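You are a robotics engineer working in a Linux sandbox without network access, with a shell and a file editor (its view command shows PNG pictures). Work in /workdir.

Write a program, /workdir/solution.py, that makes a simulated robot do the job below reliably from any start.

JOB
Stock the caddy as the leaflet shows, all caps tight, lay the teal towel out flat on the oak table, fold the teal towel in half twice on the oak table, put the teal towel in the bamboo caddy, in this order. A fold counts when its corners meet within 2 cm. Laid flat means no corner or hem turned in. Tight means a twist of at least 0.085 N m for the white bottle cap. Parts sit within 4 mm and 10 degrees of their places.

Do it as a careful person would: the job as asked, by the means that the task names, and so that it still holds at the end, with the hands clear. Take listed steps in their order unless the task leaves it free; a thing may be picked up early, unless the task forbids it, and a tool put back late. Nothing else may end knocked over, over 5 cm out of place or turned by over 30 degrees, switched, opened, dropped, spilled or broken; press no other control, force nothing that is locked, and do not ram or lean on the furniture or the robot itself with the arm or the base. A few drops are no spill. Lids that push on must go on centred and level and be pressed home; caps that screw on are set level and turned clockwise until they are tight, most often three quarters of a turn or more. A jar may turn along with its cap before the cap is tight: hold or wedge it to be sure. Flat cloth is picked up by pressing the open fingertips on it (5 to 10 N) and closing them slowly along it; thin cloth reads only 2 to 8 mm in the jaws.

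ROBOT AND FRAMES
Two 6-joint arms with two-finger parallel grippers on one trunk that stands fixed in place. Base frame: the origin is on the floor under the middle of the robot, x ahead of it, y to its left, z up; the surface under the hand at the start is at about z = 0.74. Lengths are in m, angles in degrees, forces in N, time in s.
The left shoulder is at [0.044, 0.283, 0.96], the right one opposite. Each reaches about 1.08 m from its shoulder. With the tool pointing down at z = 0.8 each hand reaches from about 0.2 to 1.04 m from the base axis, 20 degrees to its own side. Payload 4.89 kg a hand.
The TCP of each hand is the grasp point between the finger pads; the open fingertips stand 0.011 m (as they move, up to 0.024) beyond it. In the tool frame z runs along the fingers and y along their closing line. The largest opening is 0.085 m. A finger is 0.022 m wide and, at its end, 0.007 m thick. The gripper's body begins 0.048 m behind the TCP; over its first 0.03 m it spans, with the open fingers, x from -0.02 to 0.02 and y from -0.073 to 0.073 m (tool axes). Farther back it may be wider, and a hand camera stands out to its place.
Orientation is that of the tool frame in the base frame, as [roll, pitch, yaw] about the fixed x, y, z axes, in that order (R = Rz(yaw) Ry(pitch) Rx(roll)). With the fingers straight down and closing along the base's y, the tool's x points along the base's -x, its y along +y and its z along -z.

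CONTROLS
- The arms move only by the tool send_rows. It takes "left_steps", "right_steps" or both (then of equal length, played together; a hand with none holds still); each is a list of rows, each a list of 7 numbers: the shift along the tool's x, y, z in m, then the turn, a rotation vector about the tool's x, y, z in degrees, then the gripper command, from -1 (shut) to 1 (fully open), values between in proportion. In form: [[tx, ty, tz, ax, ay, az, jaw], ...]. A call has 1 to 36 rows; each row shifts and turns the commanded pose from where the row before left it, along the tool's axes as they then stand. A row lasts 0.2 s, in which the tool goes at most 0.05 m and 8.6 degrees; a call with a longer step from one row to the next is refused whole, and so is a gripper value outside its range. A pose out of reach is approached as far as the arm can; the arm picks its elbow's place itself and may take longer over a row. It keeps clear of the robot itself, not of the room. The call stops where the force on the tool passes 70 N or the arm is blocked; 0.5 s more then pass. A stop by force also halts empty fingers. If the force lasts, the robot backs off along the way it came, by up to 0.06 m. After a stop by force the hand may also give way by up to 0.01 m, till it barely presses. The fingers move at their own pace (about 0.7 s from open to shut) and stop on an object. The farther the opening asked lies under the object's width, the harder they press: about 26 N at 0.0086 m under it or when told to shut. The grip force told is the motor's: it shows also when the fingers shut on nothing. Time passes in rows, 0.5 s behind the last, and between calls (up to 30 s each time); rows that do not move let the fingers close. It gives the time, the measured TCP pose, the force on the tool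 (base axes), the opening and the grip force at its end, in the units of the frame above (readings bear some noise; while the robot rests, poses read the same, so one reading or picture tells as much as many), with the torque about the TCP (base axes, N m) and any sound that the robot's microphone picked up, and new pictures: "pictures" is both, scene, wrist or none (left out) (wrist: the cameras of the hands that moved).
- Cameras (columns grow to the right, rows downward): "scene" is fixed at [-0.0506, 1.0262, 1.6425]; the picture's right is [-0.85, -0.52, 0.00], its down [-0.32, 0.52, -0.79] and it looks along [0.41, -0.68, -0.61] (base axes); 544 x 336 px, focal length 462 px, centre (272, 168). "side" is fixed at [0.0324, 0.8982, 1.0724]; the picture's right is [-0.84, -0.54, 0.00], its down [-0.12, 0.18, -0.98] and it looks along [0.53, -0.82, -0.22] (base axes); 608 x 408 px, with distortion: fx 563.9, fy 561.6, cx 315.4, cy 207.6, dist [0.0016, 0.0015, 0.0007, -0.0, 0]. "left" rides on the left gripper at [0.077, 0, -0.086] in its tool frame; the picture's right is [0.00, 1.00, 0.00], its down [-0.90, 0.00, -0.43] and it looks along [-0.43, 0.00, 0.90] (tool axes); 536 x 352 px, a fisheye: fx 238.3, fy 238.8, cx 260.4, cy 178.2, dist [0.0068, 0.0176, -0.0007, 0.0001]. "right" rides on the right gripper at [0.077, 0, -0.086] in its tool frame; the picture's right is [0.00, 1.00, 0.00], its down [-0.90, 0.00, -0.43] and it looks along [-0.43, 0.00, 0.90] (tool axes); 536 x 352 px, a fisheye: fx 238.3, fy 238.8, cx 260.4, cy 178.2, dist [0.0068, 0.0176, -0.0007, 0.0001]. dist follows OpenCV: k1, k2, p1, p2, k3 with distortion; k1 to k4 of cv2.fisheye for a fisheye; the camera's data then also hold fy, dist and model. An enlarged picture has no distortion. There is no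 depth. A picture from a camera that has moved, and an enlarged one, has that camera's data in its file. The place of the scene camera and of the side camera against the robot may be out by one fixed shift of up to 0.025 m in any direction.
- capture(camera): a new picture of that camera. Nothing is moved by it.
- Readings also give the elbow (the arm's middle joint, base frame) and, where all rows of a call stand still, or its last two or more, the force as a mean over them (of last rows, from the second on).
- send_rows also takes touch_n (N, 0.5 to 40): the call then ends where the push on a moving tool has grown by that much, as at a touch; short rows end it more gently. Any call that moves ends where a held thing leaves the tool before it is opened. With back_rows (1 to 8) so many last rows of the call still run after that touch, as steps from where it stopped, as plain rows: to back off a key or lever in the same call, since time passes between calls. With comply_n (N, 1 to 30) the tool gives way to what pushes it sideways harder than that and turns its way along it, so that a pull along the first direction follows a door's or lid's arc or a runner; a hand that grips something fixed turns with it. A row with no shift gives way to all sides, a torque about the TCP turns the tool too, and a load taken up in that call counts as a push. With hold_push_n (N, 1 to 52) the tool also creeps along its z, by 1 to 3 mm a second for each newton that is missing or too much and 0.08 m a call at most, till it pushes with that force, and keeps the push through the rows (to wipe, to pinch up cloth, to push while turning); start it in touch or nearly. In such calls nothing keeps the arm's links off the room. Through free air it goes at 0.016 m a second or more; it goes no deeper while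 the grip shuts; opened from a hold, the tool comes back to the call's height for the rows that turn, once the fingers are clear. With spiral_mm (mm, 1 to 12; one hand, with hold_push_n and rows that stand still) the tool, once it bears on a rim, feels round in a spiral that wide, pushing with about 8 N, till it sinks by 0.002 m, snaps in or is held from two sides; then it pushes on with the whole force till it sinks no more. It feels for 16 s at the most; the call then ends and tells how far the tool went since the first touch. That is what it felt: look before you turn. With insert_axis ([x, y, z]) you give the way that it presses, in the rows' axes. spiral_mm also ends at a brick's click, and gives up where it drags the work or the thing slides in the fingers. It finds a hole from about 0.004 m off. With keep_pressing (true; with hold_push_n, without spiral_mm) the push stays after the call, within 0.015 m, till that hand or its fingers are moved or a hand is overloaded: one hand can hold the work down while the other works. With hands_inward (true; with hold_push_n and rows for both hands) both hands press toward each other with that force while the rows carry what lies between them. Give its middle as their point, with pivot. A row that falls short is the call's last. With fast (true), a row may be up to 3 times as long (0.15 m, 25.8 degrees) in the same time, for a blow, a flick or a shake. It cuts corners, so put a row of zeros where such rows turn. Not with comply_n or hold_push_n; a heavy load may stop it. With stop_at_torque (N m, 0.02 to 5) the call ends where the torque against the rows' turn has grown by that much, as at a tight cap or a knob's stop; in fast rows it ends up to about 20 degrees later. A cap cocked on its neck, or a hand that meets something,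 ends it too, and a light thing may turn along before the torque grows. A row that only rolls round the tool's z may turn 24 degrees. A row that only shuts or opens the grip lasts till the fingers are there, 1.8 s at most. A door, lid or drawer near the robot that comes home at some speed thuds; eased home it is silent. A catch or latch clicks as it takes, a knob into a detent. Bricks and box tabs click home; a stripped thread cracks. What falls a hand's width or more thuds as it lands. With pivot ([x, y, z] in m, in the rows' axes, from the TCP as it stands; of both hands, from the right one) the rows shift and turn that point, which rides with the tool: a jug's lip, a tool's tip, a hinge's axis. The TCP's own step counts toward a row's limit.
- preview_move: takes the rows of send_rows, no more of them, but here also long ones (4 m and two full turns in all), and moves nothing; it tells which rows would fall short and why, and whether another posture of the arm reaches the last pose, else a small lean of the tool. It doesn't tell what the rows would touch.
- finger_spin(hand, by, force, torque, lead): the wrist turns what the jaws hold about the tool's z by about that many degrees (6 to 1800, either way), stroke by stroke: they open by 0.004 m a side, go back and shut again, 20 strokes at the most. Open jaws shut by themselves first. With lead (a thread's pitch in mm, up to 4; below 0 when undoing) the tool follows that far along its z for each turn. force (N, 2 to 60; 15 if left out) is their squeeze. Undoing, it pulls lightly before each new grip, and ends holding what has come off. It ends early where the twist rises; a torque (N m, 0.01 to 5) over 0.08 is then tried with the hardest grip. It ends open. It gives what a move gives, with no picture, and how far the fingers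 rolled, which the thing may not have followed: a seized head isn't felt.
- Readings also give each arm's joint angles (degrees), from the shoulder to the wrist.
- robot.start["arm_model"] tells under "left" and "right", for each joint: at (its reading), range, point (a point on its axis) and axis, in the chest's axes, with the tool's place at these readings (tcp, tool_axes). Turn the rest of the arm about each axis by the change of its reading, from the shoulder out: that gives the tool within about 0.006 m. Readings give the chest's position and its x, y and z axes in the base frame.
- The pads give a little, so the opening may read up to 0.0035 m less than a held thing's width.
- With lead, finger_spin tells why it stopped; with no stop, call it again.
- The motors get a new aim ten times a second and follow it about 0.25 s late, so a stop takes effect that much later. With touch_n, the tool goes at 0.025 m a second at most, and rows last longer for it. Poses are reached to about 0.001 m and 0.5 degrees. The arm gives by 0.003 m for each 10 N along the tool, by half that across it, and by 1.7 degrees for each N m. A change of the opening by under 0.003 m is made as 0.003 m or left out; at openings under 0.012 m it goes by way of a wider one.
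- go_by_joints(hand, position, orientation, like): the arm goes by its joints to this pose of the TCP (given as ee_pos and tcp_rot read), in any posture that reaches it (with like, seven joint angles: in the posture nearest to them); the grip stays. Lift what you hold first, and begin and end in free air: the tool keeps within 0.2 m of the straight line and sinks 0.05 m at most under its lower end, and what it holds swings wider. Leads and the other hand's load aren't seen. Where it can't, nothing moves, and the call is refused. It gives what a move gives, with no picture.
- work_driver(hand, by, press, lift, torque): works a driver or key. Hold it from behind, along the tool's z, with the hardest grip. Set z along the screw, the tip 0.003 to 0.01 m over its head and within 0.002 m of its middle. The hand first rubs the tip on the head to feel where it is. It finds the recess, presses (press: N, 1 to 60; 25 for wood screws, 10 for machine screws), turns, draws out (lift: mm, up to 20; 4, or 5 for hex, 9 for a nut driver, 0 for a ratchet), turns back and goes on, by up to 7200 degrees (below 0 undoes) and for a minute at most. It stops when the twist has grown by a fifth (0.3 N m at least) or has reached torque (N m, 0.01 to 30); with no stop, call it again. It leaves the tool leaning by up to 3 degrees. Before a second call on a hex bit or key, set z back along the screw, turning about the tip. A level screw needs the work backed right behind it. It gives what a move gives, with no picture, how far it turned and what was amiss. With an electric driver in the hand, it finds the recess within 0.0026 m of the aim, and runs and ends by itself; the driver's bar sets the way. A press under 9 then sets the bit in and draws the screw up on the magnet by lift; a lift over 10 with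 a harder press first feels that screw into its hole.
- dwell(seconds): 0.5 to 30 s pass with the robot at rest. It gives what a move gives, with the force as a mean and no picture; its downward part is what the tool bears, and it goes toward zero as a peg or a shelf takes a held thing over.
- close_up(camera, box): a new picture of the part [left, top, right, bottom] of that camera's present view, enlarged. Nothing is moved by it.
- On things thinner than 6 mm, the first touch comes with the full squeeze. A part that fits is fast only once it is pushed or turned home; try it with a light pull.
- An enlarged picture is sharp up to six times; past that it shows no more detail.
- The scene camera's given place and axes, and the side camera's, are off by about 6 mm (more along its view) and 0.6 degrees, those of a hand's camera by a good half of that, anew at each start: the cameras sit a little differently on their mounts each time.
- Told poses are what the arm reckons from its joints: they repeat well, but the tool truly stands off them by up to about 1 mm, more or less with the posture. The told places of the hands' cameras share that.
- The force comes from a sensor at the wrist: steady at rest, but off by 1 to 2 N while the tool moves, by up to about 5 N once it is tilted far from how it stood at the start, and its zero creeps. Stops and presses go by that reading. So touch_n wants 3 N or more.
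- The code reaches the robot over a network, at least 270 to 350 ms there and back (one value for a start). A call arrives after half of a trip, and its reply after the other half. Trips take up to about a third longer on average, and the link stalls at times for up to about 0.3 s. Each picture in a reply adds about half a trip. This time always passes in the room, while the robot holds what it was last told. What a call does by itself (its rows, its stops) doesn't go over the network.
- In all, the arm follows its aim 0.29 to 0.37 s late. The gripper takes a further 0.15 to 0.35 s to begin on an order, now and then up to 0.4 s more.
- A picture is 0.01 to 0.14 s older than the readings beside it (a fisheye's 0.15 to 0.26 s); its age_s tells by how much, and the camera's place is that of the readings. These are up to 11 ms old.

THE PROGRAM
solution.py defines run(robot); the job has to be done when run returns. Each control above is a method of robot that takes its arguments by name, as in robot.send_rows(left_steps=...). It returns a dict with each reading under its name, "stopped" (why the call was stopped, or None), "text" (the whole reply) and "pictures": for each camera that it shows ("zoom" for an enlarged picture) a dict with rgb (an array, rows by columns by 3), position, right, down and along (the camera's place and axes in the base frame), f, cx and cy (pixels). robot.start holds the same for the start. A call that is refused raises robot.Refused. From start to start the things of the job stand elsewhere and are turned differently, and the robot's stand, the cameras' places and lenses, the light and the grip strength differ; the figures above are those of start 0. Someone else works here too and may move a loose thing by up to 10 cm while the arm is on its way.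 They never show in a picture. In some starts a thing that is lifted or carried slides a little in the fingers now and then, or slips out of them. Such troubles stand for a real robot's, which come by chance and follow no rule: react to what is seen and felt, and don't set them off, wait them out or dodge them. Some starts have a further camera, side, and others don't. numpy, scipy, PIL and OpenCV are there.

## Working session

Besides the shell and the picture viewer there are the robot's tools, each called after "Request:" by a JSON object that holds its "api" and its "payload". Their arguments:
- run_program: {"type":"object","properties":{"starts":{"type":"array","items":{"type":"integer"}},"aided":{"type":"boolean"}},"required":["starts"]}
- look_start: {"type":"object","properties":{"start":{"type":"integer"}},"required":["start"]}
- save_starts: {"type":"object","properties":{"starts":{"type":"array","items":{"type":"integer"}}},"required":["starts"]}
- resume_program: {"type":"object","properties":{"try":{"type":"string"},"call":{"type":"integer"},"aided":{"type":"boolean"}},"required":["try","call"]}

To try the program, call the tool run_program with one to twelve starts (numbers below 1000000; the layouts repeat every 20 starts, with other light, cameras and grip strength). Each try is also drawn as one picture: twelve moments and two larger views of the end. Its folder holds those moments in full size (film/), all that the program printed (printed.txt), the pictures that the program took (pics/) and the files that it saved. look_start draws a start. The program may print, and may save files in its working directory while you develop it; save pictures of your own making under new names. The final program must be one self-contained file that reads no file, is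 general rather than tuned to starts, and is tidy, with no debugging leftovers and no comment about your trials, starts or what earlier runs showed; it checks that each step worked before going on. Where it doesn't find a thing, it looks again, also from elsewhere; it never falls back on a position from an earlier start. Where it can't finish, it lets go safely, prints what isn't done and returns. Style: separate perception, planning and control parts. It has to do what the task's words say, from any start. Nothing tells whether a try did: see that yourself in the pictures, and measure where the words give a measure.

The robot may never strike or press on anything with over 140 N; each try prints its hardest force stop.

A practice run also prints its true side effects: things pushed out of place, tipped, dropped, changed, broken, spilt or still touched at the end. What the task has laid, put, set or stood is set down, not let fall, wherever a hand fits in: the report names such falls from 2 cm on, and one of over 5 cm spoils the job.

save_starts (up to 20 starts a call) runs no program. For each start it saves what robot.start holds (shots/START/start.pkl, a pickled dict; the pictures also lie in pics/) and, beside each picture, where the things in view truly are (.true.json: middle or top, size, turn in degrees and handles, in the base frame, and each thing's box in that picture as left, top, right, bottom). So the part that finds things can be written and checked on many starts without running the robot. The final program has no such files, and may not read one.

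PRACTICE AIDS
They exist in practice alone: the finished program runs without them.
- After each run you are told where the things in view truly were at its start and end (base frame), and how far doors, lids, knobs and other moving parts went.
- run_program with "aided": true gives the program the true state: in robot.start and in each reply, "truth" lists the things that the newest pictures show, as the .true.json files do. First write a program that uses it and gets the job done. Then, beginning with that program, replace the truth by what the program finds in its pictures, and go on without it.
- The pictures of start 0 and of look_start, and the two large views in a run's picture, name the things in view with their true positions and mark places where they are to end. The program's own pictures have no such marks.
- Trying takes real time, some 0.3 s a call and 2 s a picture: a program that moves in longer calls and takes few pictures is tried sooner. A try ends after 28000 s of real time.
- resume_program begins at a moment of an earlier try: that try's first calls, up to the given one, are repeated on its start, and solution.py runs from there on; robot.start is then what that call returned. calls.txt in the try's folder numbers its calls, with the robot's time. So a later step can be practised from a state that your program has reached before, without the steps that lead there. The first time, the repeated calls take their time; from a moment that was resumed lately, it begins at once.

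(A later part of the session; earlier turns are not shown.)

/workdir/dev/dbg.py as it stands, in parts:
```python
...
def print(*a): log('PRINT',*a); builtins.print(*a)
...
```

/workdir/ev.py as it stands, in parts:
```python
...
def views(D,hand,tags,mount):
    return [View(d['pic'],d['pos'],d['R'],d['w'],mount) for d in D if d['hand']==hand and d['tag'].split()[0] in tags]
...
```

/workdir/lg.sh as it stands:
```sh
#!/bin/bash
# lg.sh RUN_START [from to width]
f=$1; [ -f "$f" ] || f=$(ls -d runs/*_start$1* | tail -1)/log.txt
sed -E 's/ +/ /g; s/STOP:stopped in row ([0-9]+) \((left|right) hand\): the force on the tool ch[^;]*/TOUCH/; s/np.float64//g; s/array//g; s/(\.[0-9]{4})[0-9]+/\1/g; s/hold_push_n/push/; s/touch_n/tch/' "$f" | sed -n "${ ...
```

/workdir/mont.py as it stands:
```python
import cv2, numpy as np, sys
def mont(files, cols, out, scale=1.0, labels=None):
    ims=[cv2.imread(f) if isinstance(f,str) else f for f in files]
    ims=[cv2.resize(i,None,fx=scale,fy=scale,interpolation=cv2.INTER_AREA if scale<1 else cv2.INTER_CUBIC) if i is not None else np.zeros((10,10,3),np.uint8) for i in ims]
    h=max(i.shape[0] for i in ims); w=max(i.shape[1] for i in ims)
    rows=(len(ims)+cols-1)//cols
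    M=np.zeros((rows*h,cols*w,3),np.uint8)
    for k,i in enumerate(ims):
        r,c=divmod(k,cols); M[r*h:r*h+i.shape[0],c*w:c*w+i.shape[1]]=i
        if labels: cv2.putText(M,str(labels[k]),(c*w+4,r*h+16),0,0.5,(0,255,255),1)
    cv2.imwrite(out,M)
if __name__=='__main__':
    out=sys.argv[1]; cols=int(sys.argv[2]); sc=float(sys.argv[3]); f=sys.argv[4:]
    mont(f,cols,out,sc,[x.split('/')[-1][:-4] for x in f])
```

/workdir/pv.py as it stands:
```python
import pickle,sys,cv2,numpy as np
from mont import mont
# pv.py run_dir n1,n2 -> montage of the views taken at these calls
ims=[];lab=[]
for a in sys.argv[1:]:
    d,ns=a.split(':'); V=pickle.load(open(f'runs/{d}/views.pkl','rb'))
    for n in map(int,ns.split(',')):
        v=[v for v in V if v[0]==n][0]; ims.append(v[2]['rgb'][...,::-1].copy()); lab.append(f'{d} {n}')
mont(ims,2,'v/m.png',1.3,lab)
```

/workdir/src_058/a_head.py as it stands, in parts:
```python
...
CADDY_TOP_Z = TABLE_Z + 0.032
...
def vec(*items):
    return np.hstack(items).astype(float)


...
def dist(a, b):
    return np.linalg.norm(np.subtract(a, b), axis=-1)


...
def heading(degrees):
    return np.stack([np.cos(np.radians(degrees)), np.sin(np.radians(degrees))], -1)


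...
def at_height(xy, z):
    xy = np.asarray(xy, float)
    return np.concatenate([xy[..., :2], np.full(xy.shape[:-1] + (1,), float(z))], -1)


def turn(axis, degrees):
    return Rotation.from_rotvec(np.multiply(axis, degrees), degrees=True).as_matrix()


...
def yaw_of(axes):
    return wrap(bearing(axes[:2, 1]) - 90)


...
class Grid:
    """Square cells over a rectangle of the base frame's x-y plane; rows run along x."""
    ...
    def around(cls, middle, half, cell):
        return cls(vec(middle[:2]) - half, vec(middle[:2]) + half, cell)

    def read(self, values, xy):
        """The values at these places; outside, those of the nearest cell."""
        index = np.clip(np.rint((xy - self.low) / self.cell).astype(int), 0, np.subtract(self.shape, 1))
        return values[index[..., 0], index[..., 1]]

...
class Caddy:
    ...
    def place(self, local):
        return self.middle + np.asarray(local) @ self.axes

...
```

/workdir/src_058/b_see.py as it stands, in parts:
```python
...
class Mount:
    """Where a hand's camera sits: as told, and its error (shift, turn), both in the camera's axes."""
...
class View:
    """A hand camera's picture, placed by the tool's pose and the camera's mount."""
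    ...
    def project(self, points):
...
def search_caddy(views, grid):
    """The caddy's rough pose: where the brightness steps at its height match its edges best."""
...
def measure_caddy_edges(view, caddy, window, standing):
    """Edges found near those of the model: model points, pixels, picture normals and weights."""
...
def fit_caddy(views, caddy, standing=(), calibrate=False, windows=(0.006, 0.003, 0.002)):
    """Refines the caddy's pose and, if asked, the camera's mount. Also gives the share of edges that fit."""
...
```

```bash
cd /workdir
cat > cal.py <<'E'
import sys,pickle,time,glob,re
exec(open('src/a_head.py').read()+open('src/b_see.py').read()+open('src/c_parts.py').read())
np.set_printoptions(precision=2,suppress=True,linewidth=170)
def load(d):
    V=pickle.load(open(d+'/views.pkl','rb')); out={}
    for h,n in(('left',7),('right',6)):
        vs=[v for v in V if v[1]==h][:n]; m=Mount(vs[0][2],vs[0][3])
        out[h]=[View(v[2],v[3],v[4],v[5],m) for v in vs]
    t=[t for v in V[:13] for t in v[8] if t['name']=='bamboo caddy']
    return out,[(np.array(x['centre'][:2]),x['yaw']) for x in (t[0],t[-1])]
def shares(views,caddy):
    o=[]
    for v in views:
        local,pixels,across,w,seen=measure_caddy_edges(v,caddy,0.002,())
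        e=w*np.sum((v.project(at_height(caddy.place(local),CADDY_TOP_Z))-pixels)*across,-1)
        o.append('%.2f/%d'%(np.sum(np.abs(e)<0.6)/max(seen,1),seen))
    return ' '.join(o)
if __name__=='__main__':
  for d in sorted(glob.glob('runs/%s_start*'%sys.argv[1])):
    V,(t0,t1)=load(d)
    rough=search_caddy(V['left'][:4],Grid((0.15,-0.35),(0.95,0.70),0.003)); c0,s=fit_caddy(V['left'][:4],rough,windows=(0.012,0.008,0.005))
    for h in V:
        t=time.time(); c,s=fit_caddy(V[h],c0,calibrate=True,windows=(0.008,0.006,0.004,0.003,0.002))
        print(d[-3:],h[0],((c.middle-t1[0])*1000).round(1),'%.2f'%s,shares(V[h],c),'%.1fs'%(time.time()-t), 'moved' if dist(t0[0],t1[0])>.002 else '')
E
export OMP_NUM_THREADS=1 OPENBLAS_NUM_THREADS=1; python3 cal.py 060
```

```text
Traceback (most recent call last):
  File "/workdir/cal.py", line 20, in <module>
    V,(t0,t1)=load(d)
              ~~~~^^^
  File "/workdir/cal.py", line 10, in load
    return out,[(np.array(x['centre'][:2]),x['yaw']) for x in (t[0],t[-1])]
                          ~^^^^^^^^^^
KeyError: 'centre'
```

```bash
cd /workdir; grep -n '== push_on lid' runs/060_start136/log.txt | head -2; n=$(grep -n '== push_on lid' runs/060_start136/log.txt | head -1 | cut -d: -f1); ./lg.sh runs/060_start136/log.txt $n $((n+40)) 150; grep SEARCH runs/060_start136/log.txt | head -7
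```

```text
127:== push_on lid
222:== push_on lid
== push_on lid
 GRASP ((15.0), 0)
90 t174 l [0.6294 0.153 0.9202] y15 F[-0.2, 0.1, -0.2] T0.02 w0.0823 g0.0 
91 look left
 SEARCH lid 1 [('0.50', [0.63, 0.152]), ('0.20', [0.538, 0.265])]
 PART lid [0.63 0.1524 0.74 ] moved 0.0010 err [2. 0.4] like 0.4953
92 t177 l [0.63 0.1525 0.7896] y15 F[0.3, -0.1, 0.5] T0.03 w0.0823 g0.1 
93 look left
 SEARCH lid 1 [('0.31', [0.765, 0.177]), ('0.14', [0.628, 0.144])]
94 t179 l [0.6301 0.1526 0.9107] y15 F[0.1, 0.3, -0.2] T0.01 w0.0823 g0.1 r [ 0.45 -0.4503 1.0785] y0 F[0.0, -0.5, 0.0] T0.0 w0.0851 g0.0 
95 t182 l [0.6186 0.101 1.0798] y-0 F[-0.3, 0.1, -0.1] T0.01 w0.0851 g0.0 r [ 0.6199 -0.45 1.08 ] y0 F[0.0, -0.3, 0.1] T0.0 w0.0851 g0.1 
96 look left
97 t185 l [0.6207 0.4201 1.079 ] y-0 F[-0.1, -0.7, -0.5] T0.01 w0.0851 g0.0 r [ 0.621 -0.2204 1.0789] y-0 F[0.2, 0.3, -0.2] T-0.01 w0.0851 g0.0 
98 look left
99 t188 l [0.3797 0.4185 1.0797] y0 F[0.4, 0.2, -0.2] T0.01 w0.0851 g0.3 r [ 0.3996 -0.2214 1.0793] y0 F[0.3, -0.1, -0.4] T0.0 w0.0851 g0.1 
100 look left
101 t191 l [0.3797 0.1005 1.0803] y0 F[0.1, 0.3, 0.3] T0.01 w0.0851 g0.2 r [ 0.4006 -0.4497 1.0796] y0 F[-0.4, 0.0, -1.0] T0.01 w0.0851 g0.1 
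102 look left
 SEARCH lid 4 [('0.69', [0.629, 0.153]), ('0.34', [0.213, -0.037])]
 PART lid [0.6289 0.1527 0.74 ] moved inf err [0.9 0.7] like 0.1604
 GRASP ((15.0), 0)
104 t196 l [0.6293 0.1524 0.92 ] y15 F[-0.2, 0.2, 0.4] T0.02 w0.0823 g0.0 
105 look left
 PART lid [0.6287 0.1522 0.74 ] moved 0.0005 err [0.7 0.2] like 0.5653
106 t199 l [0.6291 0.1528 0.7898] y15 F[-0.5, 0.0, 0.5] T0.02 w0.0823 g0.0 
107 look left
 SEARCH lid 1 [('0.26', [0.765, 0.177]), ('0.15', [0.628, 0.145])]
108 t201 l [0.6291 0.1526 0.9105] y15 F[0.1, 0.2, 0.1] T0.01 w0.0823 g0.2 r [ 0.4007 -0.4498 1.0795] y0 F[0.2, 0.0, 0.1] T0.0 w0.0851 g0.1 
109 t203 l [0.6205 0.0998 1.0797] y0 F[-0.3, 0.0, -0.6] T0.02 w0.0851 g0.0 r [ 0.6204 -0.4504 1.0788] y0 F[-0.6, -0.3, -0.5] T0.0 w0.0851 g0.1 
110 look left
111 t207 l [0.6219 0.4205 1.0797] y-0 F[-0.1, -0.3, 0.1] T-0.01 w0.0851 g0.0 r [ 0.6213 -0.2197 1.0804] y-0 F[0.8, -0.5, 0.0] T0.01 w0.0851 g0.1 
112 look left
113 t210 l [0.3797 0.4195 1.0783] y-0 F[0.3, 0.1, 0.1] T-0.01 w0.0851 g0.2 r [ 0.3996 -0.2205 1.0792] y0 F[-0.4, 0.2, -0.4] T0.0 w0.0851 g0.0 
114 look left
115 t213 l [0.3805 0.1004 1.0798] y-0 F[-0.6, -0.2, 0.0] T0.02 w0.0851 g0.1 r [ 0.3993 -0.4497 1.0797] y0 F[0.1, -0.1, 0.0] T0.01 w0.0851 g0.0 
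116 look left
 SEARCH lid 4 [('0.70', [0.628, 0.152]), ('0.35', [0.471, 0.647])]
 PART lid [0.6285 0.1524 0.74 ] moved inf err [0.5 0.4] like 0.1709
 GRASP ((15.0), 0)
118 t218 l [0.6281 0.1535 0.9191] y15 F[-0.2, 0.3, 0.1] T0.03 w0.0823 g0.0 
119 look left
   SEARCH bottle 4 [('0.84', [0.364, 0.393]), ('0.41', [0.363, 0.385])]
   SEARCH jar 4 [('0.76', [0.573, 0.368]), ('0.32', [0.897, -0.052])]
   SEARCH brush 4 [('0.82', [0.553, 0.283]), ('0.34', [0.787, 0.633])]
   SEARCH cover 4 [('0.84', [0.468, 0.335]), ('0.56', [0.47, 0.565])]
   SEARCH lid 4 [('0.72', [0.629, 0.152]), ('0.36', [0.506, 0.283])]
   SEARCH cap 4 [('0.81', [0.444, 0.284]), ('0.44', [0.179, -0.292])]
   SEARCH lid 1 [('0.50', [0.63, 0.152]), ('0.20', [0.538, 0.265])]
```

```bash
cd /workdir; python3 pv.py 060_start136:91,93; cat src/c_parts.py; sed -i "s/if t\['name'\]=='bamboo caddy'\]/if t['name']=='bamboo caddy' and 'centre' in t]/" cal.py; export OMP_NUM_THREADS=1 OPENBLAS_NUM_THREADS=1; python3 cal.py 060
```

```text
# ======================================================================================
# Perception: the parts
# ======================================================================================

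def hidden_by(part, foot, eye, points, margin=0.0):
    """Whether the upright part, grown by the margin, stands between the eye and the points."""
    radii, heights = np.array(part.profile).T
    levels = np.linspace(0, part.height, 40)
    share = (foot[2] + levels - eye[2]) / (points[:, 2:] - eye[2])
    crossing = eye[:2] + share[..., None] * (points[:, None, :2] - eye[:2])
    return np.any((share < 0.998) & (dist(crossing, foot[:2]) < np.interp(levels, heights, radii) + margin), axis=1)


def part_edges(part, foot, eye):
    """Points on the visible rims and flanks of the upright part, and the directions across them."""
    toward, reach = bearing(eye[:2] - foot[:2]), dist(eye[:2], foot[:2])
    points, tangents, outward = [], [], []
    for radius, height in [part.profile[k] for k in part.rims]:
        radial = heading(np.arange(0, 360, 7.5))
        points += list(at_height(radius * radial, height))
        tangents += list(at_height(left_of(radial), 0))
        outward += list(at_height(radial, 0))
    for (r0, z0), (r1, z1) in zip(part.profile, part.profile[1:]):
        for z in np.arange(z0 + 0.0015, z1 - 0.001, 0.002):
            flare = (r1 - r0) / (z1 - z0)
            radius = r0 + flare * (z - z0)
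            cosine = (radius + flare * (eye[2] - foot[2] - z)) / reach
            if abs(cosine) < 1:
                for radial in heading(toward + np.degrees(np.arccos(cosine)) * np.array([-1, 1])):
                    points.append(vec(radius * radial, z))
                    tangents.append(vec(flare * radial, 1))
                    outward.append(vec(radial, 0))
    points = foot + np.array(points)
    normals = unit(np.cross(tangents, points - eye))
    normals *= np.sign(np.sum(normals * outward, -1, keepdims=True))
    visible = ~hidden_by(part, foot, eye, points, margin=-0.0004)
    return points[visible], normals[visible]


def seen_edges(view, part, foot, standing):
    points, normals = part_edges(part, foot, view.position)
    seen = view.sees(points)
    for other, other_foot in standing:
        seen &= ~hidden_by(other, other_foot, view.position, points, margin=0.002)
    return points[seen], normals[seen]


def edge_support(view, points, normals, shifts):
    """For each shift of an outline, the sum of the edge strengths along it."""
    if not len(points):
        return np.zeros(len(shifts))
    step = np.linalg.norm(view.contrast(points[:, None] + shifts, normals[:, None]), axis=-1)
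    return np.sum(step / (step.max(1, keepdims=True) + 0.12), axis=0)


def colour_match(view, tint, rgb):
    tolerance = 0.07 + 0.2 * np.linalg.norm(tint, axis=-1)
    return ramp(dist(view.tint(rgb), tint), 1.6 * tolerance, 0.8 * tolerance) * (rgb.max(-1) > 25)


def agreement(steps, floor):
    """How far the steps across an outline all point the same way, from 0 to 1."""
    return np.linalg.norm(np.mean(steps / (np.linalg.norm(steps, axis=-1, keepdims=True) + floor), axis=0))


def likeness(view, part, foot, standing=(), least=0.6):
    """How well the picture shows the part at this place, from 0 to 1; None where that place is hidden."""
    radius, height = part.profile[part.face]
    radial = at_height(heading(np.arange(0, 360, 10)), 0)
    rim, face = (foot + vec(0, 0, height) + share * radius * radial for share in (1.0, 0.6))
    seen = view.sees(rim)
    for other, other_foot in standing:
        seen &= ~hidden_by(other, other_foot, view.position, rim)
    points, normals = seen_edges(view, part, foot, standing)
    if seen.mean() < least or len(points) < 20:
        return None
    pixel = normals * view.pixel_size(points)[:, None]
    steps = view.contrast(points[:, None] + np.arange(-3, 4)[:, None] * pixel[:, None], normals[:, None])
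    strength = np.linalg.norm(steps, axis=-1)
    crest = strength[:, 2:5].max(1)
    edges = np.mean(ramp(crest, 0.03, 0.09) * ramp(crest / (strength.max(1) + 1e-6), 0.6, 0.95))
    closed = agreement(view.contrast(rim[seen, None], radial[seen, None])[:, 0], 0.04)
    beyond = 2 * (points + 0.0015 * normals) - view.position
    outer = ~hidden_by(part, foot, view.position, beyond)
    if part.tinted and outer.sum() > 10:
        inside, outside = (view.tint(view.sample((points + k * pixel)[outer])) for k in (-2, 2))
        closed = max(closed, agreement(inside - outside, 0.03))
    return np.sqrt(edges * colour_match(view, part.tint, view.sample(face[seen])).mean()) * closed


def fit_part(views, part, foot, window, standing=()):
    """The part's foot, within the window round a guess, that the pictures' edges support best."""
    for half, cells in ((window, 8), (window / 4, 5), (window / 16, 4)):
        shifts = at_height(Grid.around((0, 0), half, half / cells).xy.reshape(-1, 2), 0)
        support = sum(edge_support(view, *seen_edges(view, part, foot, standing), shifts) for view in views)
        foot = foot + shifts[support.argmax()] * (support.max() > 0)
    return foot


def slide_in_jaws(view, part, foot):
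    """How far the held part has slid down from this place; 0 unless that fits the picture clearly better."""
    slides, sideways = np.arange(-0.003, 0.015, 0.0005), np.linspace(-0.003, 0.003, 13)
    points, normals = seen_edges(view, part, foot, ())
    shifts = np.outer(sideways, view.tool_rot[:, 0])
    support = np.array([edge_support(view, points, normals, shifts - vec(0, 0, slide)).max() for slide in slides])
    return slides[support.argmax()] if support.max() > 1.1 * support[slides < 0.0035].max() else 0.0


def face_response(view, part, grid, foot_z):
    """How much each cell looks like the middle of the part's top face, and whether the view can tell."""
    radius, height = part.profile[part.face]
    points = at_height(grid.xy, foot_z + height)
    rgb = view.sample(points)
    log = np.log(rgb + 20)
    slopes = [ndimage.gaussian_filter(log, (0.8, 0.8, 0), order=order) for order in ((1, 0, 0), (0, 1, 0))]
    size = np.sqrt(sum((slope ** 2).sum(-1, keepdims=True) for slope in slopes)) + 0.04
    offsets = grid.offsets(radius + grid.cell)
    ring = np.maximum(0, 1 - np.abs(np.linalg.norm(offsets, axis=-1) - radius) / grid.cell)
    kernel = (unit(offsets) * ring[..., None] / ring.sum()).astype(np.float32)
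    rim = np.linalg.norm(sum(cv2.filter2D(slopes[k] / size, -1, kernel[..., k]) for k in (0, 1)), axis=-1)
    colour = grid.ring_mean(colour_match(view, part.tint, rgb), 0, 0.75 * radius)
    return rim * colour, grid.ring_mean(view.sees(points), 0, radius) > 0.8


def search_part(views, part, grid, allowed, standing=(), foot_z=TABLE_Z):
    """Places where the part may stand, with their likeness, the best first."""
    responses, seen = map(np.array, zip(*(face_response(view, part, grid, foot_z) for view in views)))
    score = allowed * (responses * seen).sum(0) / (seen.sum(0) + 0.5)
    found = []
    for _ in range(6):
        xy = grid.xy.reshape(-1, 2)[score.argmax()]
        if score.max() > 0.05:
            score[dist(grid.xy, xy) < 0.015] = 0
            foot = fit_part(views, part, at_height(xy, foot_z), 0.004, standing)
            marks = [m for m in (likeness(view, part, foot, standing) for view in views) if m is not None]
            found.append((sum(marks) / max(len(marks), min(len(views), 1.5)), foot))
    return sorted(found, key=lambda item: -item[0])
120 l [-0.2 -1.6] 0.74 0.55/302 0.89/319 0.59/474 0.81/517 0.85/475 0.83/358 0.60/472 0.6s 
120 r [-0.1  0.1] 0.84 0.90/87 0.77/301 0.87/528 0.84/373 0.84/456 0.84/446 0.5s 
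121 l [0.5 0.4] 0.87 0.80/281 0.88/285 0.94/522 0.88/528 0.84/471 0.84/361 0.84/485 0.5s 
121 r [-4.4 -4.9] 0.53 0.44/144 0.49/304 0.50/528 0.40/428 0.41/447 0.85/452 0.4s 
123 l [-0.3 -0.1] 0.82 0.86/409 0.87/421 0.84/395 0.81/456 0.81/480 0.81/360 0.76/488 0.6s 
123 r [0.1 0.7] 0.84 0.86/146 0.85/402 0.88/439 0.79/404 0.84/458 0.81/447 0.5s 
124 l [-0.2  0.4] 0.85 0.80/402 0.90/412 0.89/472 0.85/503 0.85/461 0.83/501 0.88/366 0.6s 
124 r [-0.1  0.1] 0.87 0.86/284 0.87/464 0.91/462 0.87/528 0.82/468 0.85/478 0.4s 
126 l [-0.2 -0.1] 0.87 0.88/308 0.88/324 0.96/505 0.88/517 0.81/488 0.90/364 0.78/479 0.5s 
126 r [0.2 0.3] 0.85 0.87/87 0.85/303 0.86/528 0.79/376 0.90/457 0.84/444 0.5s 
130 l [0.1 0.1] 0.86 0.93/528 0.92/528 0.86/250 0.86/528 0.83/482 0.87/359 0.77/478 0.6s 
130 r [-0.4 -0.1] 0.81 0.83/337 0.91/528 0.79/311 0.70/494 0.82/459 0.79/474 0.6s 
131 l [ 0.2 -0.2] 0.79 0.80/395 0.84/406 0.88/318 0.80/528 0.82/477 0.76/356 0.69/486 0.6s 
131 r [ 0.4 -0.5] 0.83 0.83/288 0.87/440 0.83/392 0.78/512 0.85/464 0.79/468 0.5s 
132 l [-8.   7.2] 0.70 0.75/255 0.81/239 0.91/528 0.88/528 0.46/490 0.79/360 0.39/484 0.6s 
132 r [-5.2 -5. ] 0.75 0.00/0 0.83/170 0.88/444 0.80/174 0.87/477 0.46/468 0.5s 
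134 l [-9.2  4.9] 0.71 0.87/228 0.81/219 0.78/528 0.90/528 0.39/452 0.77/464 0.51/376 0.5s 
134 r [-0.9  0.2] 0.83 0.84/179 0.89/281 0.91/528 0.80/502 0.78/495 0.80/489 0.5s 
136 l [-0.4 -0.1] 0.82 0.82/304 0.71/312 0.89/505 0.85/528 0.79/473 0.83/360 0.78/478 0.6s 
136 r [-0.4  0.6] 0.86 0.83/166 0.88/322 0.91/528 0.88/433 0.84/457 0.80/458 0.5s 
137 l [ 0.4 -0.2] 0.82 0.73/264 0.75/249 0.87/528 0.89/528 0.80/456 0.74/471 0.90/366 0.5s 
137 r [1.  0.5] 0.84 0.83/191 0.81/316 0.89/528 0.88/512 0.78/486 0.83/483 0.5s 
139 l [0.5 0.3] 0.85 0.82/371 0.86/404 0.86/414 0.87/510 0.83/454 0.76/460 0.93/361 0.7s 
139 r [ 0.3 -0.1] 0.85 0.90/194 0.90/463 0.87/448 0.86/489 0.77/484 0.83/485 0.6s 
```

View /workdir/v/m.png

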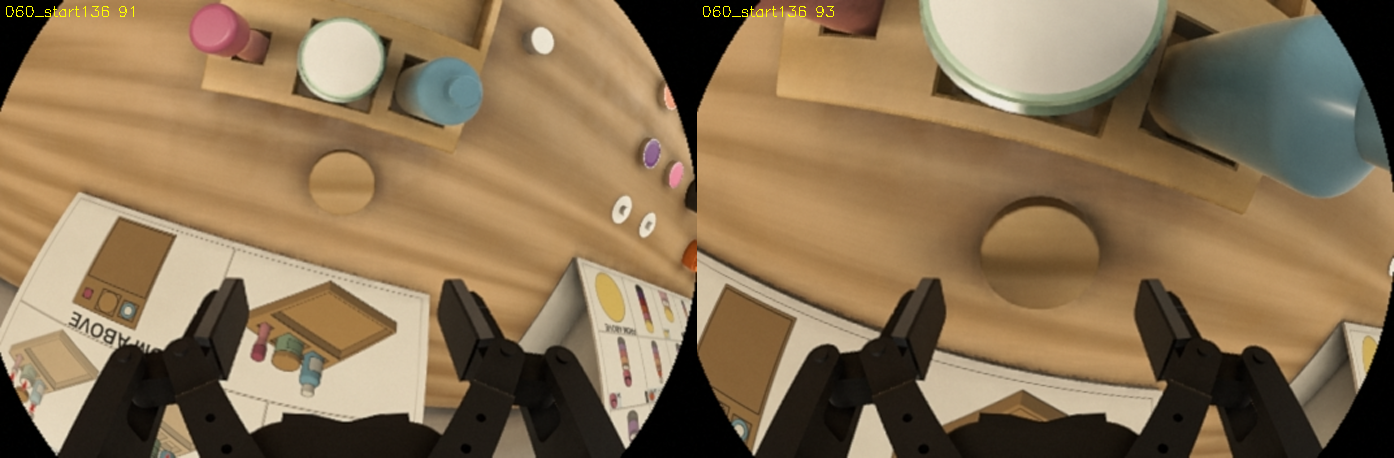

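```bash
cd /workdir; python3 - <<'E'
s=open('src/b_see.py').read()
s=s.rstrip('\n')+'''


def fit_mount(level, turned, near):
    """Fits the camera's mount and the caddy to views that all face ahead and to views from other sides.

    The first kind cannot tell a shift of the camera from one of the caddy, so several such shifts are tried.
    """
    mount, fits = level[0].mount, []
    mount.error = np.zeros(6)
    seen, _ = fit_caddy(level, search_caddy(level, Grid.around(near, 0.25, 0.003)))
    for shift in Grid.around((0, 0), 0.009, 0.009).xy.reshape(-1, 2):
        mount.error = vec(vec(shift, 0) @ level[0].told_axes, 0, 0, 0)
        fit = fit_caddy(level + turned, Caddy(seen.middle + shift, seen.yaw), calibrate=True,
                        windows=(0.008, 0.006, 0.004, 0.004, 0.003, 0.002))
        fits.append((*fit, mount.error))
    caddy, share, mount.error = max(fits, key=lambda fit: fit[1])
    return caddy, share


'''
open('src/b_see.py','w').write(s)
E
cat > cal2.py <<'E'
from cal import *
rng=np.random.default_rng(int(sys.argv[2]))
for d in sorted(glob.glob('runs/%s_start*'%sys.argv[1])):
    V,(t0,t1)=load(d)
    for h in V:
        vs=V[h]; lv=[v for v in vs if abs(yaw_of(v.tool_rot))<10]; tv=[v for v in vs if abs(yaw_of(v.tool_rot))>10]
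        t=time.time(); c,s=fit_mount(lv,tv,t1[0]+0.01); m=vs[0].mount
        o='%s %s %s %.2f %s %.0fs'%(d[-3:],h[0],((c.middle-t1[0])*1000).round(1),s,(m.error*1000).round(1),time.time()-t)
        if int(sys.argv[2]):
            good=m.lever+m.error[:3]
            for mag in (0.014,0.018):
                m.lever=good+vec(mag*heading(rng.uniform(0,360)),rng.normal()*0.005)@vs[0].told_axes
                c,s=fit_mount(lv,tv,t1[0]+0.01); o+=' | %s %.2f'%(((c.middle-t1[0])*1000).round(1),s)
        print(o,flush=True)
E
export OMP_NUM_THREADS=1 OPENBLAS_NUM_THREADS=1; (python3 cal2.py 060 1 > /tmp/c1.txt &  python3 cal2.py 058 0 > /tmp/c2.txt; wait); cat /tmp/c1.txt /tmp/c2.txt
```

```text
120 l [-0.2 -1.6] 0.73 [-1.   2.7 -4.4 -4.8 -1.7 14.8] 5s | [-0.2 -1.6] 0.73 | [-0.2 -1.6] 0.74
120 r [-0.1  0.1] 0.84 [ 0.1 -0.3  1.2 -8.9  1.1  8.1] 5s | [-0.1  0.1] 0.85 | [-5.7 -5.6] 0.77
121 l [0.5 0.4] 0.87 [ 4.1  0.8 -6.  -2.6 -1.4  6.6] 6s | [0.5 0.4] 0.87 | [ 7.4 -5.6] 0.75
121 r [0.7 0.9] 0.87 [ -1.3   1.7  -1.    6.5 -13.6  -2. ] 5s | [6.5 7.5] 0.81 | [-8.2  8.7] 0.78
123 l [-0.3 -0.1] 0.82 [-3.  -1.4  0.5  1.2 -0.  -0.7] 6s | [-0.3 -0.1] 0.82 | [6.5 6.8] 0.70
123 r [0.1 0.7] 0.84 [  1.5   3.    0.9   0.7 -11.1  -2. ] 5s | [0.1 0.7] 0.84 | [-12.   12.8] 0.75
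124 l [-0.2  0.4] 0.85 [ 2.2 -2.2 -5.8 -0.7  1.3  4.3] 6s | [-0.2  0.4] 0.85 | [-7.4  9. ] 0.76
124 r [-0.1  0.1] 0.86 [ 5.3 -1.5  4.3  0.3 -4.2  1.5] 5s | [-0.1  0.2] 0.87 | [-0.1  0.2] 0.87
126 l [-0.2 -0.1] 0.87 [ 5.7 -2.8 -8.9 -9.2  0.4  1.2] 6s | [-0.2 -0.1] 0.87 | [-0.3 -0.1] 0.87
126 r [0.2 0.3] 0.85 [ 0.4  0.   6.5 -3.   6.9  6.1] 5s | [0.2 0.3] 0.85 | [7.  7.2] 0.79
130 l [0.1 0. ] 0.87 [ 2.2 -2.1 -5.2  6.7  0.4 -1. ] 6s | [0.1 0. ] 0.87 | [6.7 6.7] 0.75
130 r [-0.4 -0.2] 0.82 [ 3.1 -3.1 11.4  5.6 -0.9  1.6] 5s | [-0.4 -0.2] 0.81 | [-6.4 -6.1] 0.75
131 l [ 0.1 -0.2] 0.80 [-4.1 -2.1  3.1 -4.6  1.1 -2.4] 5s | [ 0.2 -0.2] 0.79 | [ 0.2 -0.3] 0.80
131 r [ 0.4 -0.5] 0.83 [ 0.1  0.1  5.5 -4.9 -2.6  4.2] 5s | [ 0.4 -0.5] 0.83 | [ 0.4 -0.4] 0.82
132 l [-0.6 -0.2] 0.83 [-2.5  3.8  7.3 -7.5 -2.3 -4.5] 5s | [-0.6 -0.2] 0.83 | [-8.2 -7.9] 0.71
132 r [0.6 0.8] 0.84 [ 0.9  1.5  3.1 -1.2 -1.8  1.8] 4s | [0.7 0.8] 0.84 | [-5.6 -5.4] 0.75
134 l [-0.1 -0.1] 0.83 [-0.2  5.2  5.5 -3.3 -1.3  1.9] 5s | [-0.2 -0.1] 0.82 | [-0.1 -0.1] 0.82
134 r [-0.9  0.2] 0.83 [-0.7 -0.6 -0.4  0.2 -6.8  1.6] 5s | [-0.9  0.3] 0.83 | [-10.2   5.5] 0.76
136 l [-0.4 -0.1] 0.82 [-0.5  0.2 -5.9  0.2 -3.8 -6.7] 5s | [-0.4 -0.1] 0.82 | [ 6.1 -6.7] 0.70
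136 r [-0.4  0.6] 0.86 [ 0.9 -1.8 -1.7  3.2 -2.2 -0.3] 4s | [-0.4  0.6] 0.86 | [-0.4  0.6] 0.86
137 l [ 0.4 -0.1] 0.82 [ 0.7 -0.5 -4.5 -0.9  3.   1.9] 5s | [ 0.4 -0.1] 0.82 | [-7.6  5.7] 0.72
137 r [1.  0.5] 0.84 [-1.   1.2 -2.4  2.3 -2.5  5.1] 5s | [1.  0.5] 0.84 | [1.  0.5] 0.84
139 l [0.5 0.3] 0.85 [ 0.9  2.2 -1.7 -3.1  2.5 -3.3] 6s | [0.5 0.3] 0.85 | [0.5 0.3] 0.85
139 r [ 0.3 -0.1] 0.85 [-2.5  5.1  5.2  4.4  7.4  8.2] 5s | [5.  6.4] 0.79 | [ 0.3 -0.1] 0.85
t61 l [-1.   0.5] 0.84 [-1.5 -2.   0.5  2.4  3.3  0.5] 5s
t61 r [0.2 1.9] 0.86 [ 1.8 -1.9 -3.8  1.2 -2.8 -4.3] 5s
t62 l [-0.4  0.1] 0.86 [ 2.8 -2.  -8.3 -1.7  1.4  6.2] 5s
t62 r [0.2 0.2] 0.84 [ 2.2 -2.3 -2.7  0.4 -4.1  0.7] 5s
t63 l [-0.4 -0.6] 0.83 [-2.9 -3.5 -1.6 -3.2  0.8 -4.4] 6s
t63 r [-0.5  0.2] 0.82 [ -5.4  -0.9  -0.9   1.5   2.4 -12.1] 5s
t64 l [-0.3  0. ] 0.81 [-1.1 -1.5 -5.  -0.1 -0.6  2.6] 6s
t64 r [-0.4  0.3] 0.87 [-3.7  0.   0.1 -1.8  0.5  9.1] 4s
t66 l [-0.1 -0.1] 0.87 [-0.   3.5 -3.6 -0.4 -1.2 -0.6] 6s
t66 r [1.  0.9] 0.86 [-0.3  1.1  6.3 -4.5  8.6 -0. ] 5s
t67 l [-0.4  0.1] 0.85 [ 0.  -1.3 -3.4 -2.8  0.2 -1.8] 6s
t67 r [0.5 0.9] 0.83 [-2.  -3.3  6.1 -0.7  3.  -5.7] 5s
t69 l [-0.2  0.2] 0.83 [-0.1 -3.5 -4.2 -4.3 -0.9 -4.7] 6s
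t69 r [ 0.7 -0.2] 0.79 [-3.5  3.1 -1.6  3.9 -3.   0.3] 5s
t72 l [-0.3  0.2] 0.83 [-2.4  2.5  9.7  6.  -4.9 -2.4] 6s
t72 r [0.3 0.7] 0.83 [ 2.6 -2.8 -0.1  0.3 -4.4 -0.7] 5s
t73 l [0.2 0. ] 0.85 [-4.2  0.2  6.2  1.3 -8.2  5.4] 6s
t73 r [0.3 0.2] 0.85 [ 2.1  3.6 -6.5  2.4 -4.2  5.9] 5s
t74 l [-1.4  0.7] 0.86 [  0.9  -6.6 -11.4  -0.5   4.8  -4.1] 6s
t74 r [0.2 0.1] 0.84 [-2.6 -0.8 -9.  -4.3  3.1 -0.5] 5s
t77 l [ 0.7 -0.1] 0.81 [ 2.9  1.4  4.1 -5.1  0.2 -8.7] 6s
t77 r [ 2.3 -0.3] 0.83 [ 0.1 -1.5 -1.2 -2.5 -4.9  1.7] 5s
t79 l [-0.1  0.3] 0.86 [-0.8  2.5 -2.9 -1.  -0.5  3.1] 6s
t79 r [ 0.2 -1. ] 0.81 [-5.1 -0.1 -5.   5.2 -3.2  2.2] 5s
```

```bash
cd /workdir; python3 - <<'E'
s=open('src/b_see.py').read()
i=s.index('def fit_mount(')
s=s[:i]+'''def fit_mount(ahead, turned, near):
    """Fits the camera's mount and the caddy to views that all face ahead and to views from other sides.

    The fit is started from the shift of the camera that each turned view suggests, and the best result is kept.
    """
    mount, grid, fits = ahead[0].mount, Grid.around(near, 0.25, 0.003), []
    mount.error = np.zeros(6)
    seen, *others = (fit_caddy(views, search_caddy(views, grid))[0] for views in [ahead] + [[view] for view in turned])
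    shifts = [np.linalg.solve(turn((0, 0, 1), yaw_of(view.tool_rot))[:2, :2] - np.eye(2), seen.middle - other.middle)
              for view, other in zip(turned, others)]
    for shift in [vec(0, 0)] + shifts:
        mount.error = vec(vec(shift, 0) @ ahead[0].told_axes, 0, 0, 0)
        fit = fit_caddy(ahead + turned, Caddy(seen.middle + shift, seen.yaw), calibrate=True,
                        windows=(0.008, 0.006, 0.004, 0.004, 0.003, 0.002))
        fits.append((*fit, mount.error))
    caddy, share, mount.error = max(fits, key=lambda fit: fit[1])
    return caddy, share


'''
open('src/b_see.py','w').write(s)
E
sed -i 's/for mag in (0.014,0.018)/for mag in (0.012,0.02)/' cal2.py
export OMP_NUM_THREADS=1 OPENBLAS_NUM_THREADS=1; (python3 cal2.py 060 1 > /tmp/c1.txt &  python3 cal2.py 058 2 > /tmp/c2.txt; wait); cat /tmp/c1.txt /tmp/c2.txt | sed -E 's/\[[^]]*\] ([0-9]+s)/\1/; s/ +/ /g'
```

```text
120 l [-0.2 -1.6] 0.74 3s | [-0.2 -1.6] 0.73 | [-0.2 -1.6] 0.73
120 r [-0.1 0.1] 0.84 2s | [-0.1 0.1] 0.85 | [-0.1 0.1] 0.85
121 l [0.5 0.4] 0.87 4s | [0.5 0.4] 0.87 | [0.5 0.4] 0.87
121 r [0.7 0.9] 0.87 2s | [0.6 0.9] 0.87 | [0.6 0.9] 0.87
123 l [-0.3 -0.1] 0.82 4s | [-0.3 -0.1] 0.82 | [-0.3 -0.1] 0.82
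123 r [0.1 0.7] 0.84 2s | [0.1 0.7] 0.84 | [0.1 0.7] 0.84
124 l [-0.2 0.4] 0.85 3s | [-0.2 0.4] 0.85 | [-0.2 0.4] 0.85
124 r [-0.1 0.1] 0.86 1s | [-0.1 0.2] 0.87 | [-0.1 0.2] 0.87
126 l [-0.2 -0.1] 0.87 2s | [-0.2 -0.1] 0.87 | [-0.3 -0.1] 0.87
126 r [0.2 0.3] 0.85 1s | [0.1 0.3] 0.85 | [0.2 0.3] 0.85
130 l [0.1 0.1] 0.87 2s | [0.1 0. ] 0.87 | [0.1 0.1] 0.87
130 r [-0.4 -0.2] 0.82 1s | [-0.5 -0.2] 0.81 | [-0.4 -0.2] 0.81
131 l [ 0.2 -0.2] 0.80 2s | [ 0.2 -0.2] 0.79 | [ 0.2 -0.2] 0.80
131 r [ 0.4 -0.5] 0.82 1s | [ 0.4 -0.5] 0.83 | [ 0.4 -0.4] 0.83
132 l [-0.6 -0.2] 0.84 2s | [-0.6 -0.2] 0.83 | [-0.6 -0.2] 0.83
132 r [0.6 0.8] 0.84 1s | [0.7 0.8] 0.84 | [0.6 0.8] 0.84
134 l [-0.1 -0.1] 0.83 2s | [-0.2 -0.1] 0.82 | [-0.1 -0.1] 0.82
134 r [-0.9 0.2] 0.83 1s | [-0.9 0.2] 0.83 | [-0.9 0.2] 0.83
136 l [-0.4 -0.1] 0.82 2s | [-0.4 -0.1] 0.82 | [-0.4 -0.1] 0.82
136 r [-0.4 0.6] 0.86 2s | [-0.4 0.6] 0.86 | [-0.4 0.6] 0.85
137 l [ 0.4 -0.1] 0.82 2s | [ 0.4 -0.1] 0.82 | [ 0.4 -0.2] 0.82
137 r [1. 0.5] 0.84 2s | [1. 0.5] 0.84 | [1. 0.5] 0.84
139 l [0.5 0.3] 0.85 2s | [0.5 0.3] 0.85 | [0.5 0.3] 0.85
139 r [ 0.3 -0.1] 0.85 1s | [ 0.3 -0.1] 0.85 | [ 0.3 -0.1] 0.85
t61 l [-1. 0.5] 0.85 3s | [-1. 0.5] 0.85 | [-1. 0.4] 0.84
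t61 r [0.2 1.9] 0.85 2s | [0.2 1.9] 0.86 | [0.1 1.9] 0.86
t62 l [-0.4 0.1] 0.86 4s | [-0.4 0.1] 0.86 | [-0.4 0.1] 0.87
t62 r [0.2 0.2] 0.84 2s | [0.2 0.2] 0.84 | [0.2 0.2] 0.83
t63 l [-0.4 -0.6] 0.83 4s | [-0.4 -0.6] 0.83 | [-0.3 -0.6] 0.83
t63 r [-0.5 0.2] 0.82 2s | [-0.5 0.2] 0.82 | [-0.5 0.2] 0.82
t64 l [-0.3 0. ] 0.81 3s | [-0.3 0. ] 0.81 | [-0.3 0.1] 0.81
t64 r [-0.4 0.3] 0.87 1s | [-0.4 0.3] 0.86 | [-0.4 0.3] 0.86
t66 l [-0.1 -0.1] 0.87 2s | [-0.1 -0.1] 0.87 | [-0. -0.1] 0.87
t66 r [1. 0.9] 0.86 1s | [1. 0.8] 0.86 | [1. 0.8] 0.85
t67 l [-0.4 0.1] 0.85 2s | [-0.4 0.1] 0.85 | [-0.4 0.1] 0.85
t67 r [0.5 0.9] 0.83 1s | [0.5 0.9] 0.83 | [0.5 0.9] 0.82
t69 l [-0.2 0.2] 0.83 2s | [-0.2 0.2] 0.83 | [-0.2 0.2] 0.83
t69 r [ 0.7 -0.2] 0.79 1s | [ 0.7 -0.2] 0.79 | [ 0.6 -0.2] 0.79
t72 l [-0.3 0.2] 0.83 2s | [-0.3 0.2] 0.83 | [-0.3 0.2] 0.83
t72 r [0.3 0.7] 0.83 1s | [0.3 0.7] 0.83 | [0.2 0.6] 0.83
t73 l [0.2 0. ] 0.85 2s | [0.2 0. ] 0.85 | [0.2 0. ] 0.85
t73 r [0.3 0.2] 0.85 1s | [0.3 0.2] 0.84 | [0.3 0.2] 0.84
t74 l [-1.4 0.7] 0.86 2s | [-1.4 0.7] 0.86 | [-1.4 0.7] 0.86
t74 r [0.2 0.1] 0.84 2s | [0.2 0.2] 0.84 | [0.2 0.1] 0.84
t77 l [ 0.7 -0.1] 0.81 2s | [ 0.7 -0.2] 0.81 | [ 0.7 -0.1] 0.81
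t77 r [ 2.3 -0.3] 0.83 2s | [ 2.3 -0.3] 0.84 | [ 2.3 -0.3] 0.84
t79 l [-0.1 0.3] 0.86 2s | [-0.1 0.2] 0.86 | [-0.1 0.3] 0.86
t79 r [ 0.2 -1. ] 0.81 1s | [ 0.2 -1. ] 0.81 | [ 0.2 -1. ] 0.81
```

```bash
cd /workdir; python3 - <<'E'
import pickle,numpy as np
for s in (0,5):
  S=pickle.load(open(f'shots/{s}/start.pkl','rb'))
  print(S['chest position'],S['chest axes'])
  for h in('left','right'):
    m=S['arm_model'][h]
    print(h,{k:v for k,v in m.items() if k!='joints'})
    for j in m.get('joints',[]): print('  ',j)
E
for s in 124 126 130 131 137; do n=$(grep -n '== fold_first' runs/060_start$s/log.txt | head -1 | cut -d: -f1); echo == $s; ./lg.sh runs/060_start$s/log.txt $n $((n+22)) 330 | grep -E 'short|FOLDLEAN' | head -2 | sed -E 's/F\[[^]]*\]//g'; done
```

```text
[-0.0, -0.0, 0.9601] [[1.0, 0.0, 0.0], [0.0, 1.0, 0.0], [0.0, 0.0, 1.0]]
left {'at': [6.56, -2.0, 0.0, 104.36, 102.31, 90.05, 6.51], 'range': [[-170.0, 170.0], [-95.0, 112.0], [0.0, 0.0], [2.0, 164.0], [-66.0, 273.0], [-170.0, 170.0], [-175.0, 175.0]], 'point': [[0.06, 0.42, 0.0], [0.0443, 0.2829, 0.0], [0.0443, 0.2829, 0.0], [0.0445, 0.4147, 0.4247], [0.4249, 0.371, 0.3408], [0.4104, 0.2449, 0.3408], [0.5097, 0.2335, 0.2407]], 'axis': [[0.0, 0.0, -1.0], [0.1142, 0.9935, 0.0], [0.0, 0.0, 0.0], [0.1142, 0.9935, 0.0], [-0.1142, -0.9935, 0.0], [0.9935, -0.1142, -0.0009], [0.0008, -0.001, 1.0]], 'slides': [False, False, False, False, False, False, False], 'tcp': [0.5095, 0.2337, 0.0987], 'tool_axes': [[-1.0, 0.0008, 0.0008], [0.0008, 1.0, 0.001], [-0.0008, 0.001, -1.0]]}
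right {'at': [5.57, 3.12, 0.0, 101.0, 104.13, 90.1, 5.64], 'range': [[-170.0, 170.0], [-95.0, 112.0], [0.0, 0.0], [2.0, 164.0], [-66.0, 273.0], [-170.0, 170.0], [-175.0, 175.0]], 'point': [[0.06, -0.42, 0.0], [0.0466, -0.2827, 0.0], [0.0466, -0.2827, 0.0], [0.0824, -0.4108, 0.4244], [0.4607, -0.3739, 0.3287], [0.4484, -0.2475, 0.3287], [0.5479, -0.2379, 0.2288]], 'axis': [[0.0, 0.0, 1.0], [-0.0971, 0.9953, 0.0], [0.0, 0.0, 0.0], [-0.0971, 0.9953, 0.0], [0.0971, -0.9953, 0.0], [-0.9953, -0.0971, -0.0002], [0.0004, -0.0017, -1.0]], 'slides': [False, False, False, False, False, False, False], 'tcp': [0.548, -0.2382, 0.0867], 'tool_axes': [[-1.0, 0.0013, -0.0004], [0.0013, 1.0, -0.0017], [0.0004, -0.0017, -1.0]]}
[-0.0, -0.0001, 0.96] [[1.0, 0.0004, 0.0], [-0.0004, 1.0, 0.0], [0.0, 0.0, 1.0]]
left {'at': [0.71, 17.68, 0.0, 89.54, 107.25, 90.02, 0.73], 'range': [[-170.0, 170.0], [-95.0, 112.0], [0.0, 0.0], [2.0, 164.0], [-66.0, 273.0], [-170.0, 170.0], [-175.0, 175.0]], 'point': [[0.06, 0.42, 0.0], [0.0583, 0.282, 0.0], [0.0583, 0.282, 0.0], [0.189, 0.4114, 0.4049], [0.5634, 0.4067, 0.2888], [0.5618, 0.2797, 0.2888], [0.6618, 0.2785, 0.1889]], 'axis': [[0.0, 0.0, -1.0], [0.0124, 0.9999, 0.0], [0.0, 0.0, 0.0], [0.0124, 0.9999, 0.0], [-0.0124, -0.9999, 0.0], [0.9999, -0.0124, 0.0004], [-0.0004, -0.0003, 1.0]], 'slides': [False, False, False, False, False, False, False], 'tcp': [0.6619, 0.2786, 0.0468], 'tool_axes': [[-1.0, -0.0003, -0.0004], [-0.0003, 1.0, 0.0003], [0.0004, 0.0003, -1.0]]}
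right {'at': [-1.62, 11.9, 0.0, 88.62, 100.49, 90.01, -1.65], 'range': [[-170.0, 170.0], [-95.0, 112.0], [0.0, 0.0], [2.0, 164.0], [-66.0, 273.0], [-170.0, 170.0], [-175.0, 175.0]], 'point': [[0.06, -0.42, 0.0], [0.0639, -0.2821, 0.0], [0.0639, -0.2821, 0.0], [0.1478, -0.4155, 0.4159], [0.5331, -0.4264, 0.3443], [0.5367, -0.2994, 0.3443], [0.6366, -0.3023, 0.2442]], 'axis': [[0.0, 0.0, 1.0], [0.0283, 0.9996, 0.0], [0.0, 0.0, 0.0], [0.0283, 0.9996, 0.0], [-0.0283, -0.9996, 0.0], [-0.9996, 0.0283, 0.0005], [-0.0005, -0.0001, -1.0]], 'slides': [False, False, False, False, False, False, False], 'tcp': [0.6365, -0.3023, 0.1022], 'tool_axes': [[-1.0, -0.0005, 0.0005], [-0.0005, 1.0, -0.0001], [-0.0005, -0.0001, -1.0]]}
== 124
 FOLDLEAN [-0.03 0. ] 45
== 126
 FOLDLEAN [-0.01 0.01] 45
== 130
 FOLDLEAN [-0.04 0.04] 45
== 131
 FOLDLEAN [-0.02 0. ] 45
== 137
 FOLDLEAN [-0.03 0.01] 45
```

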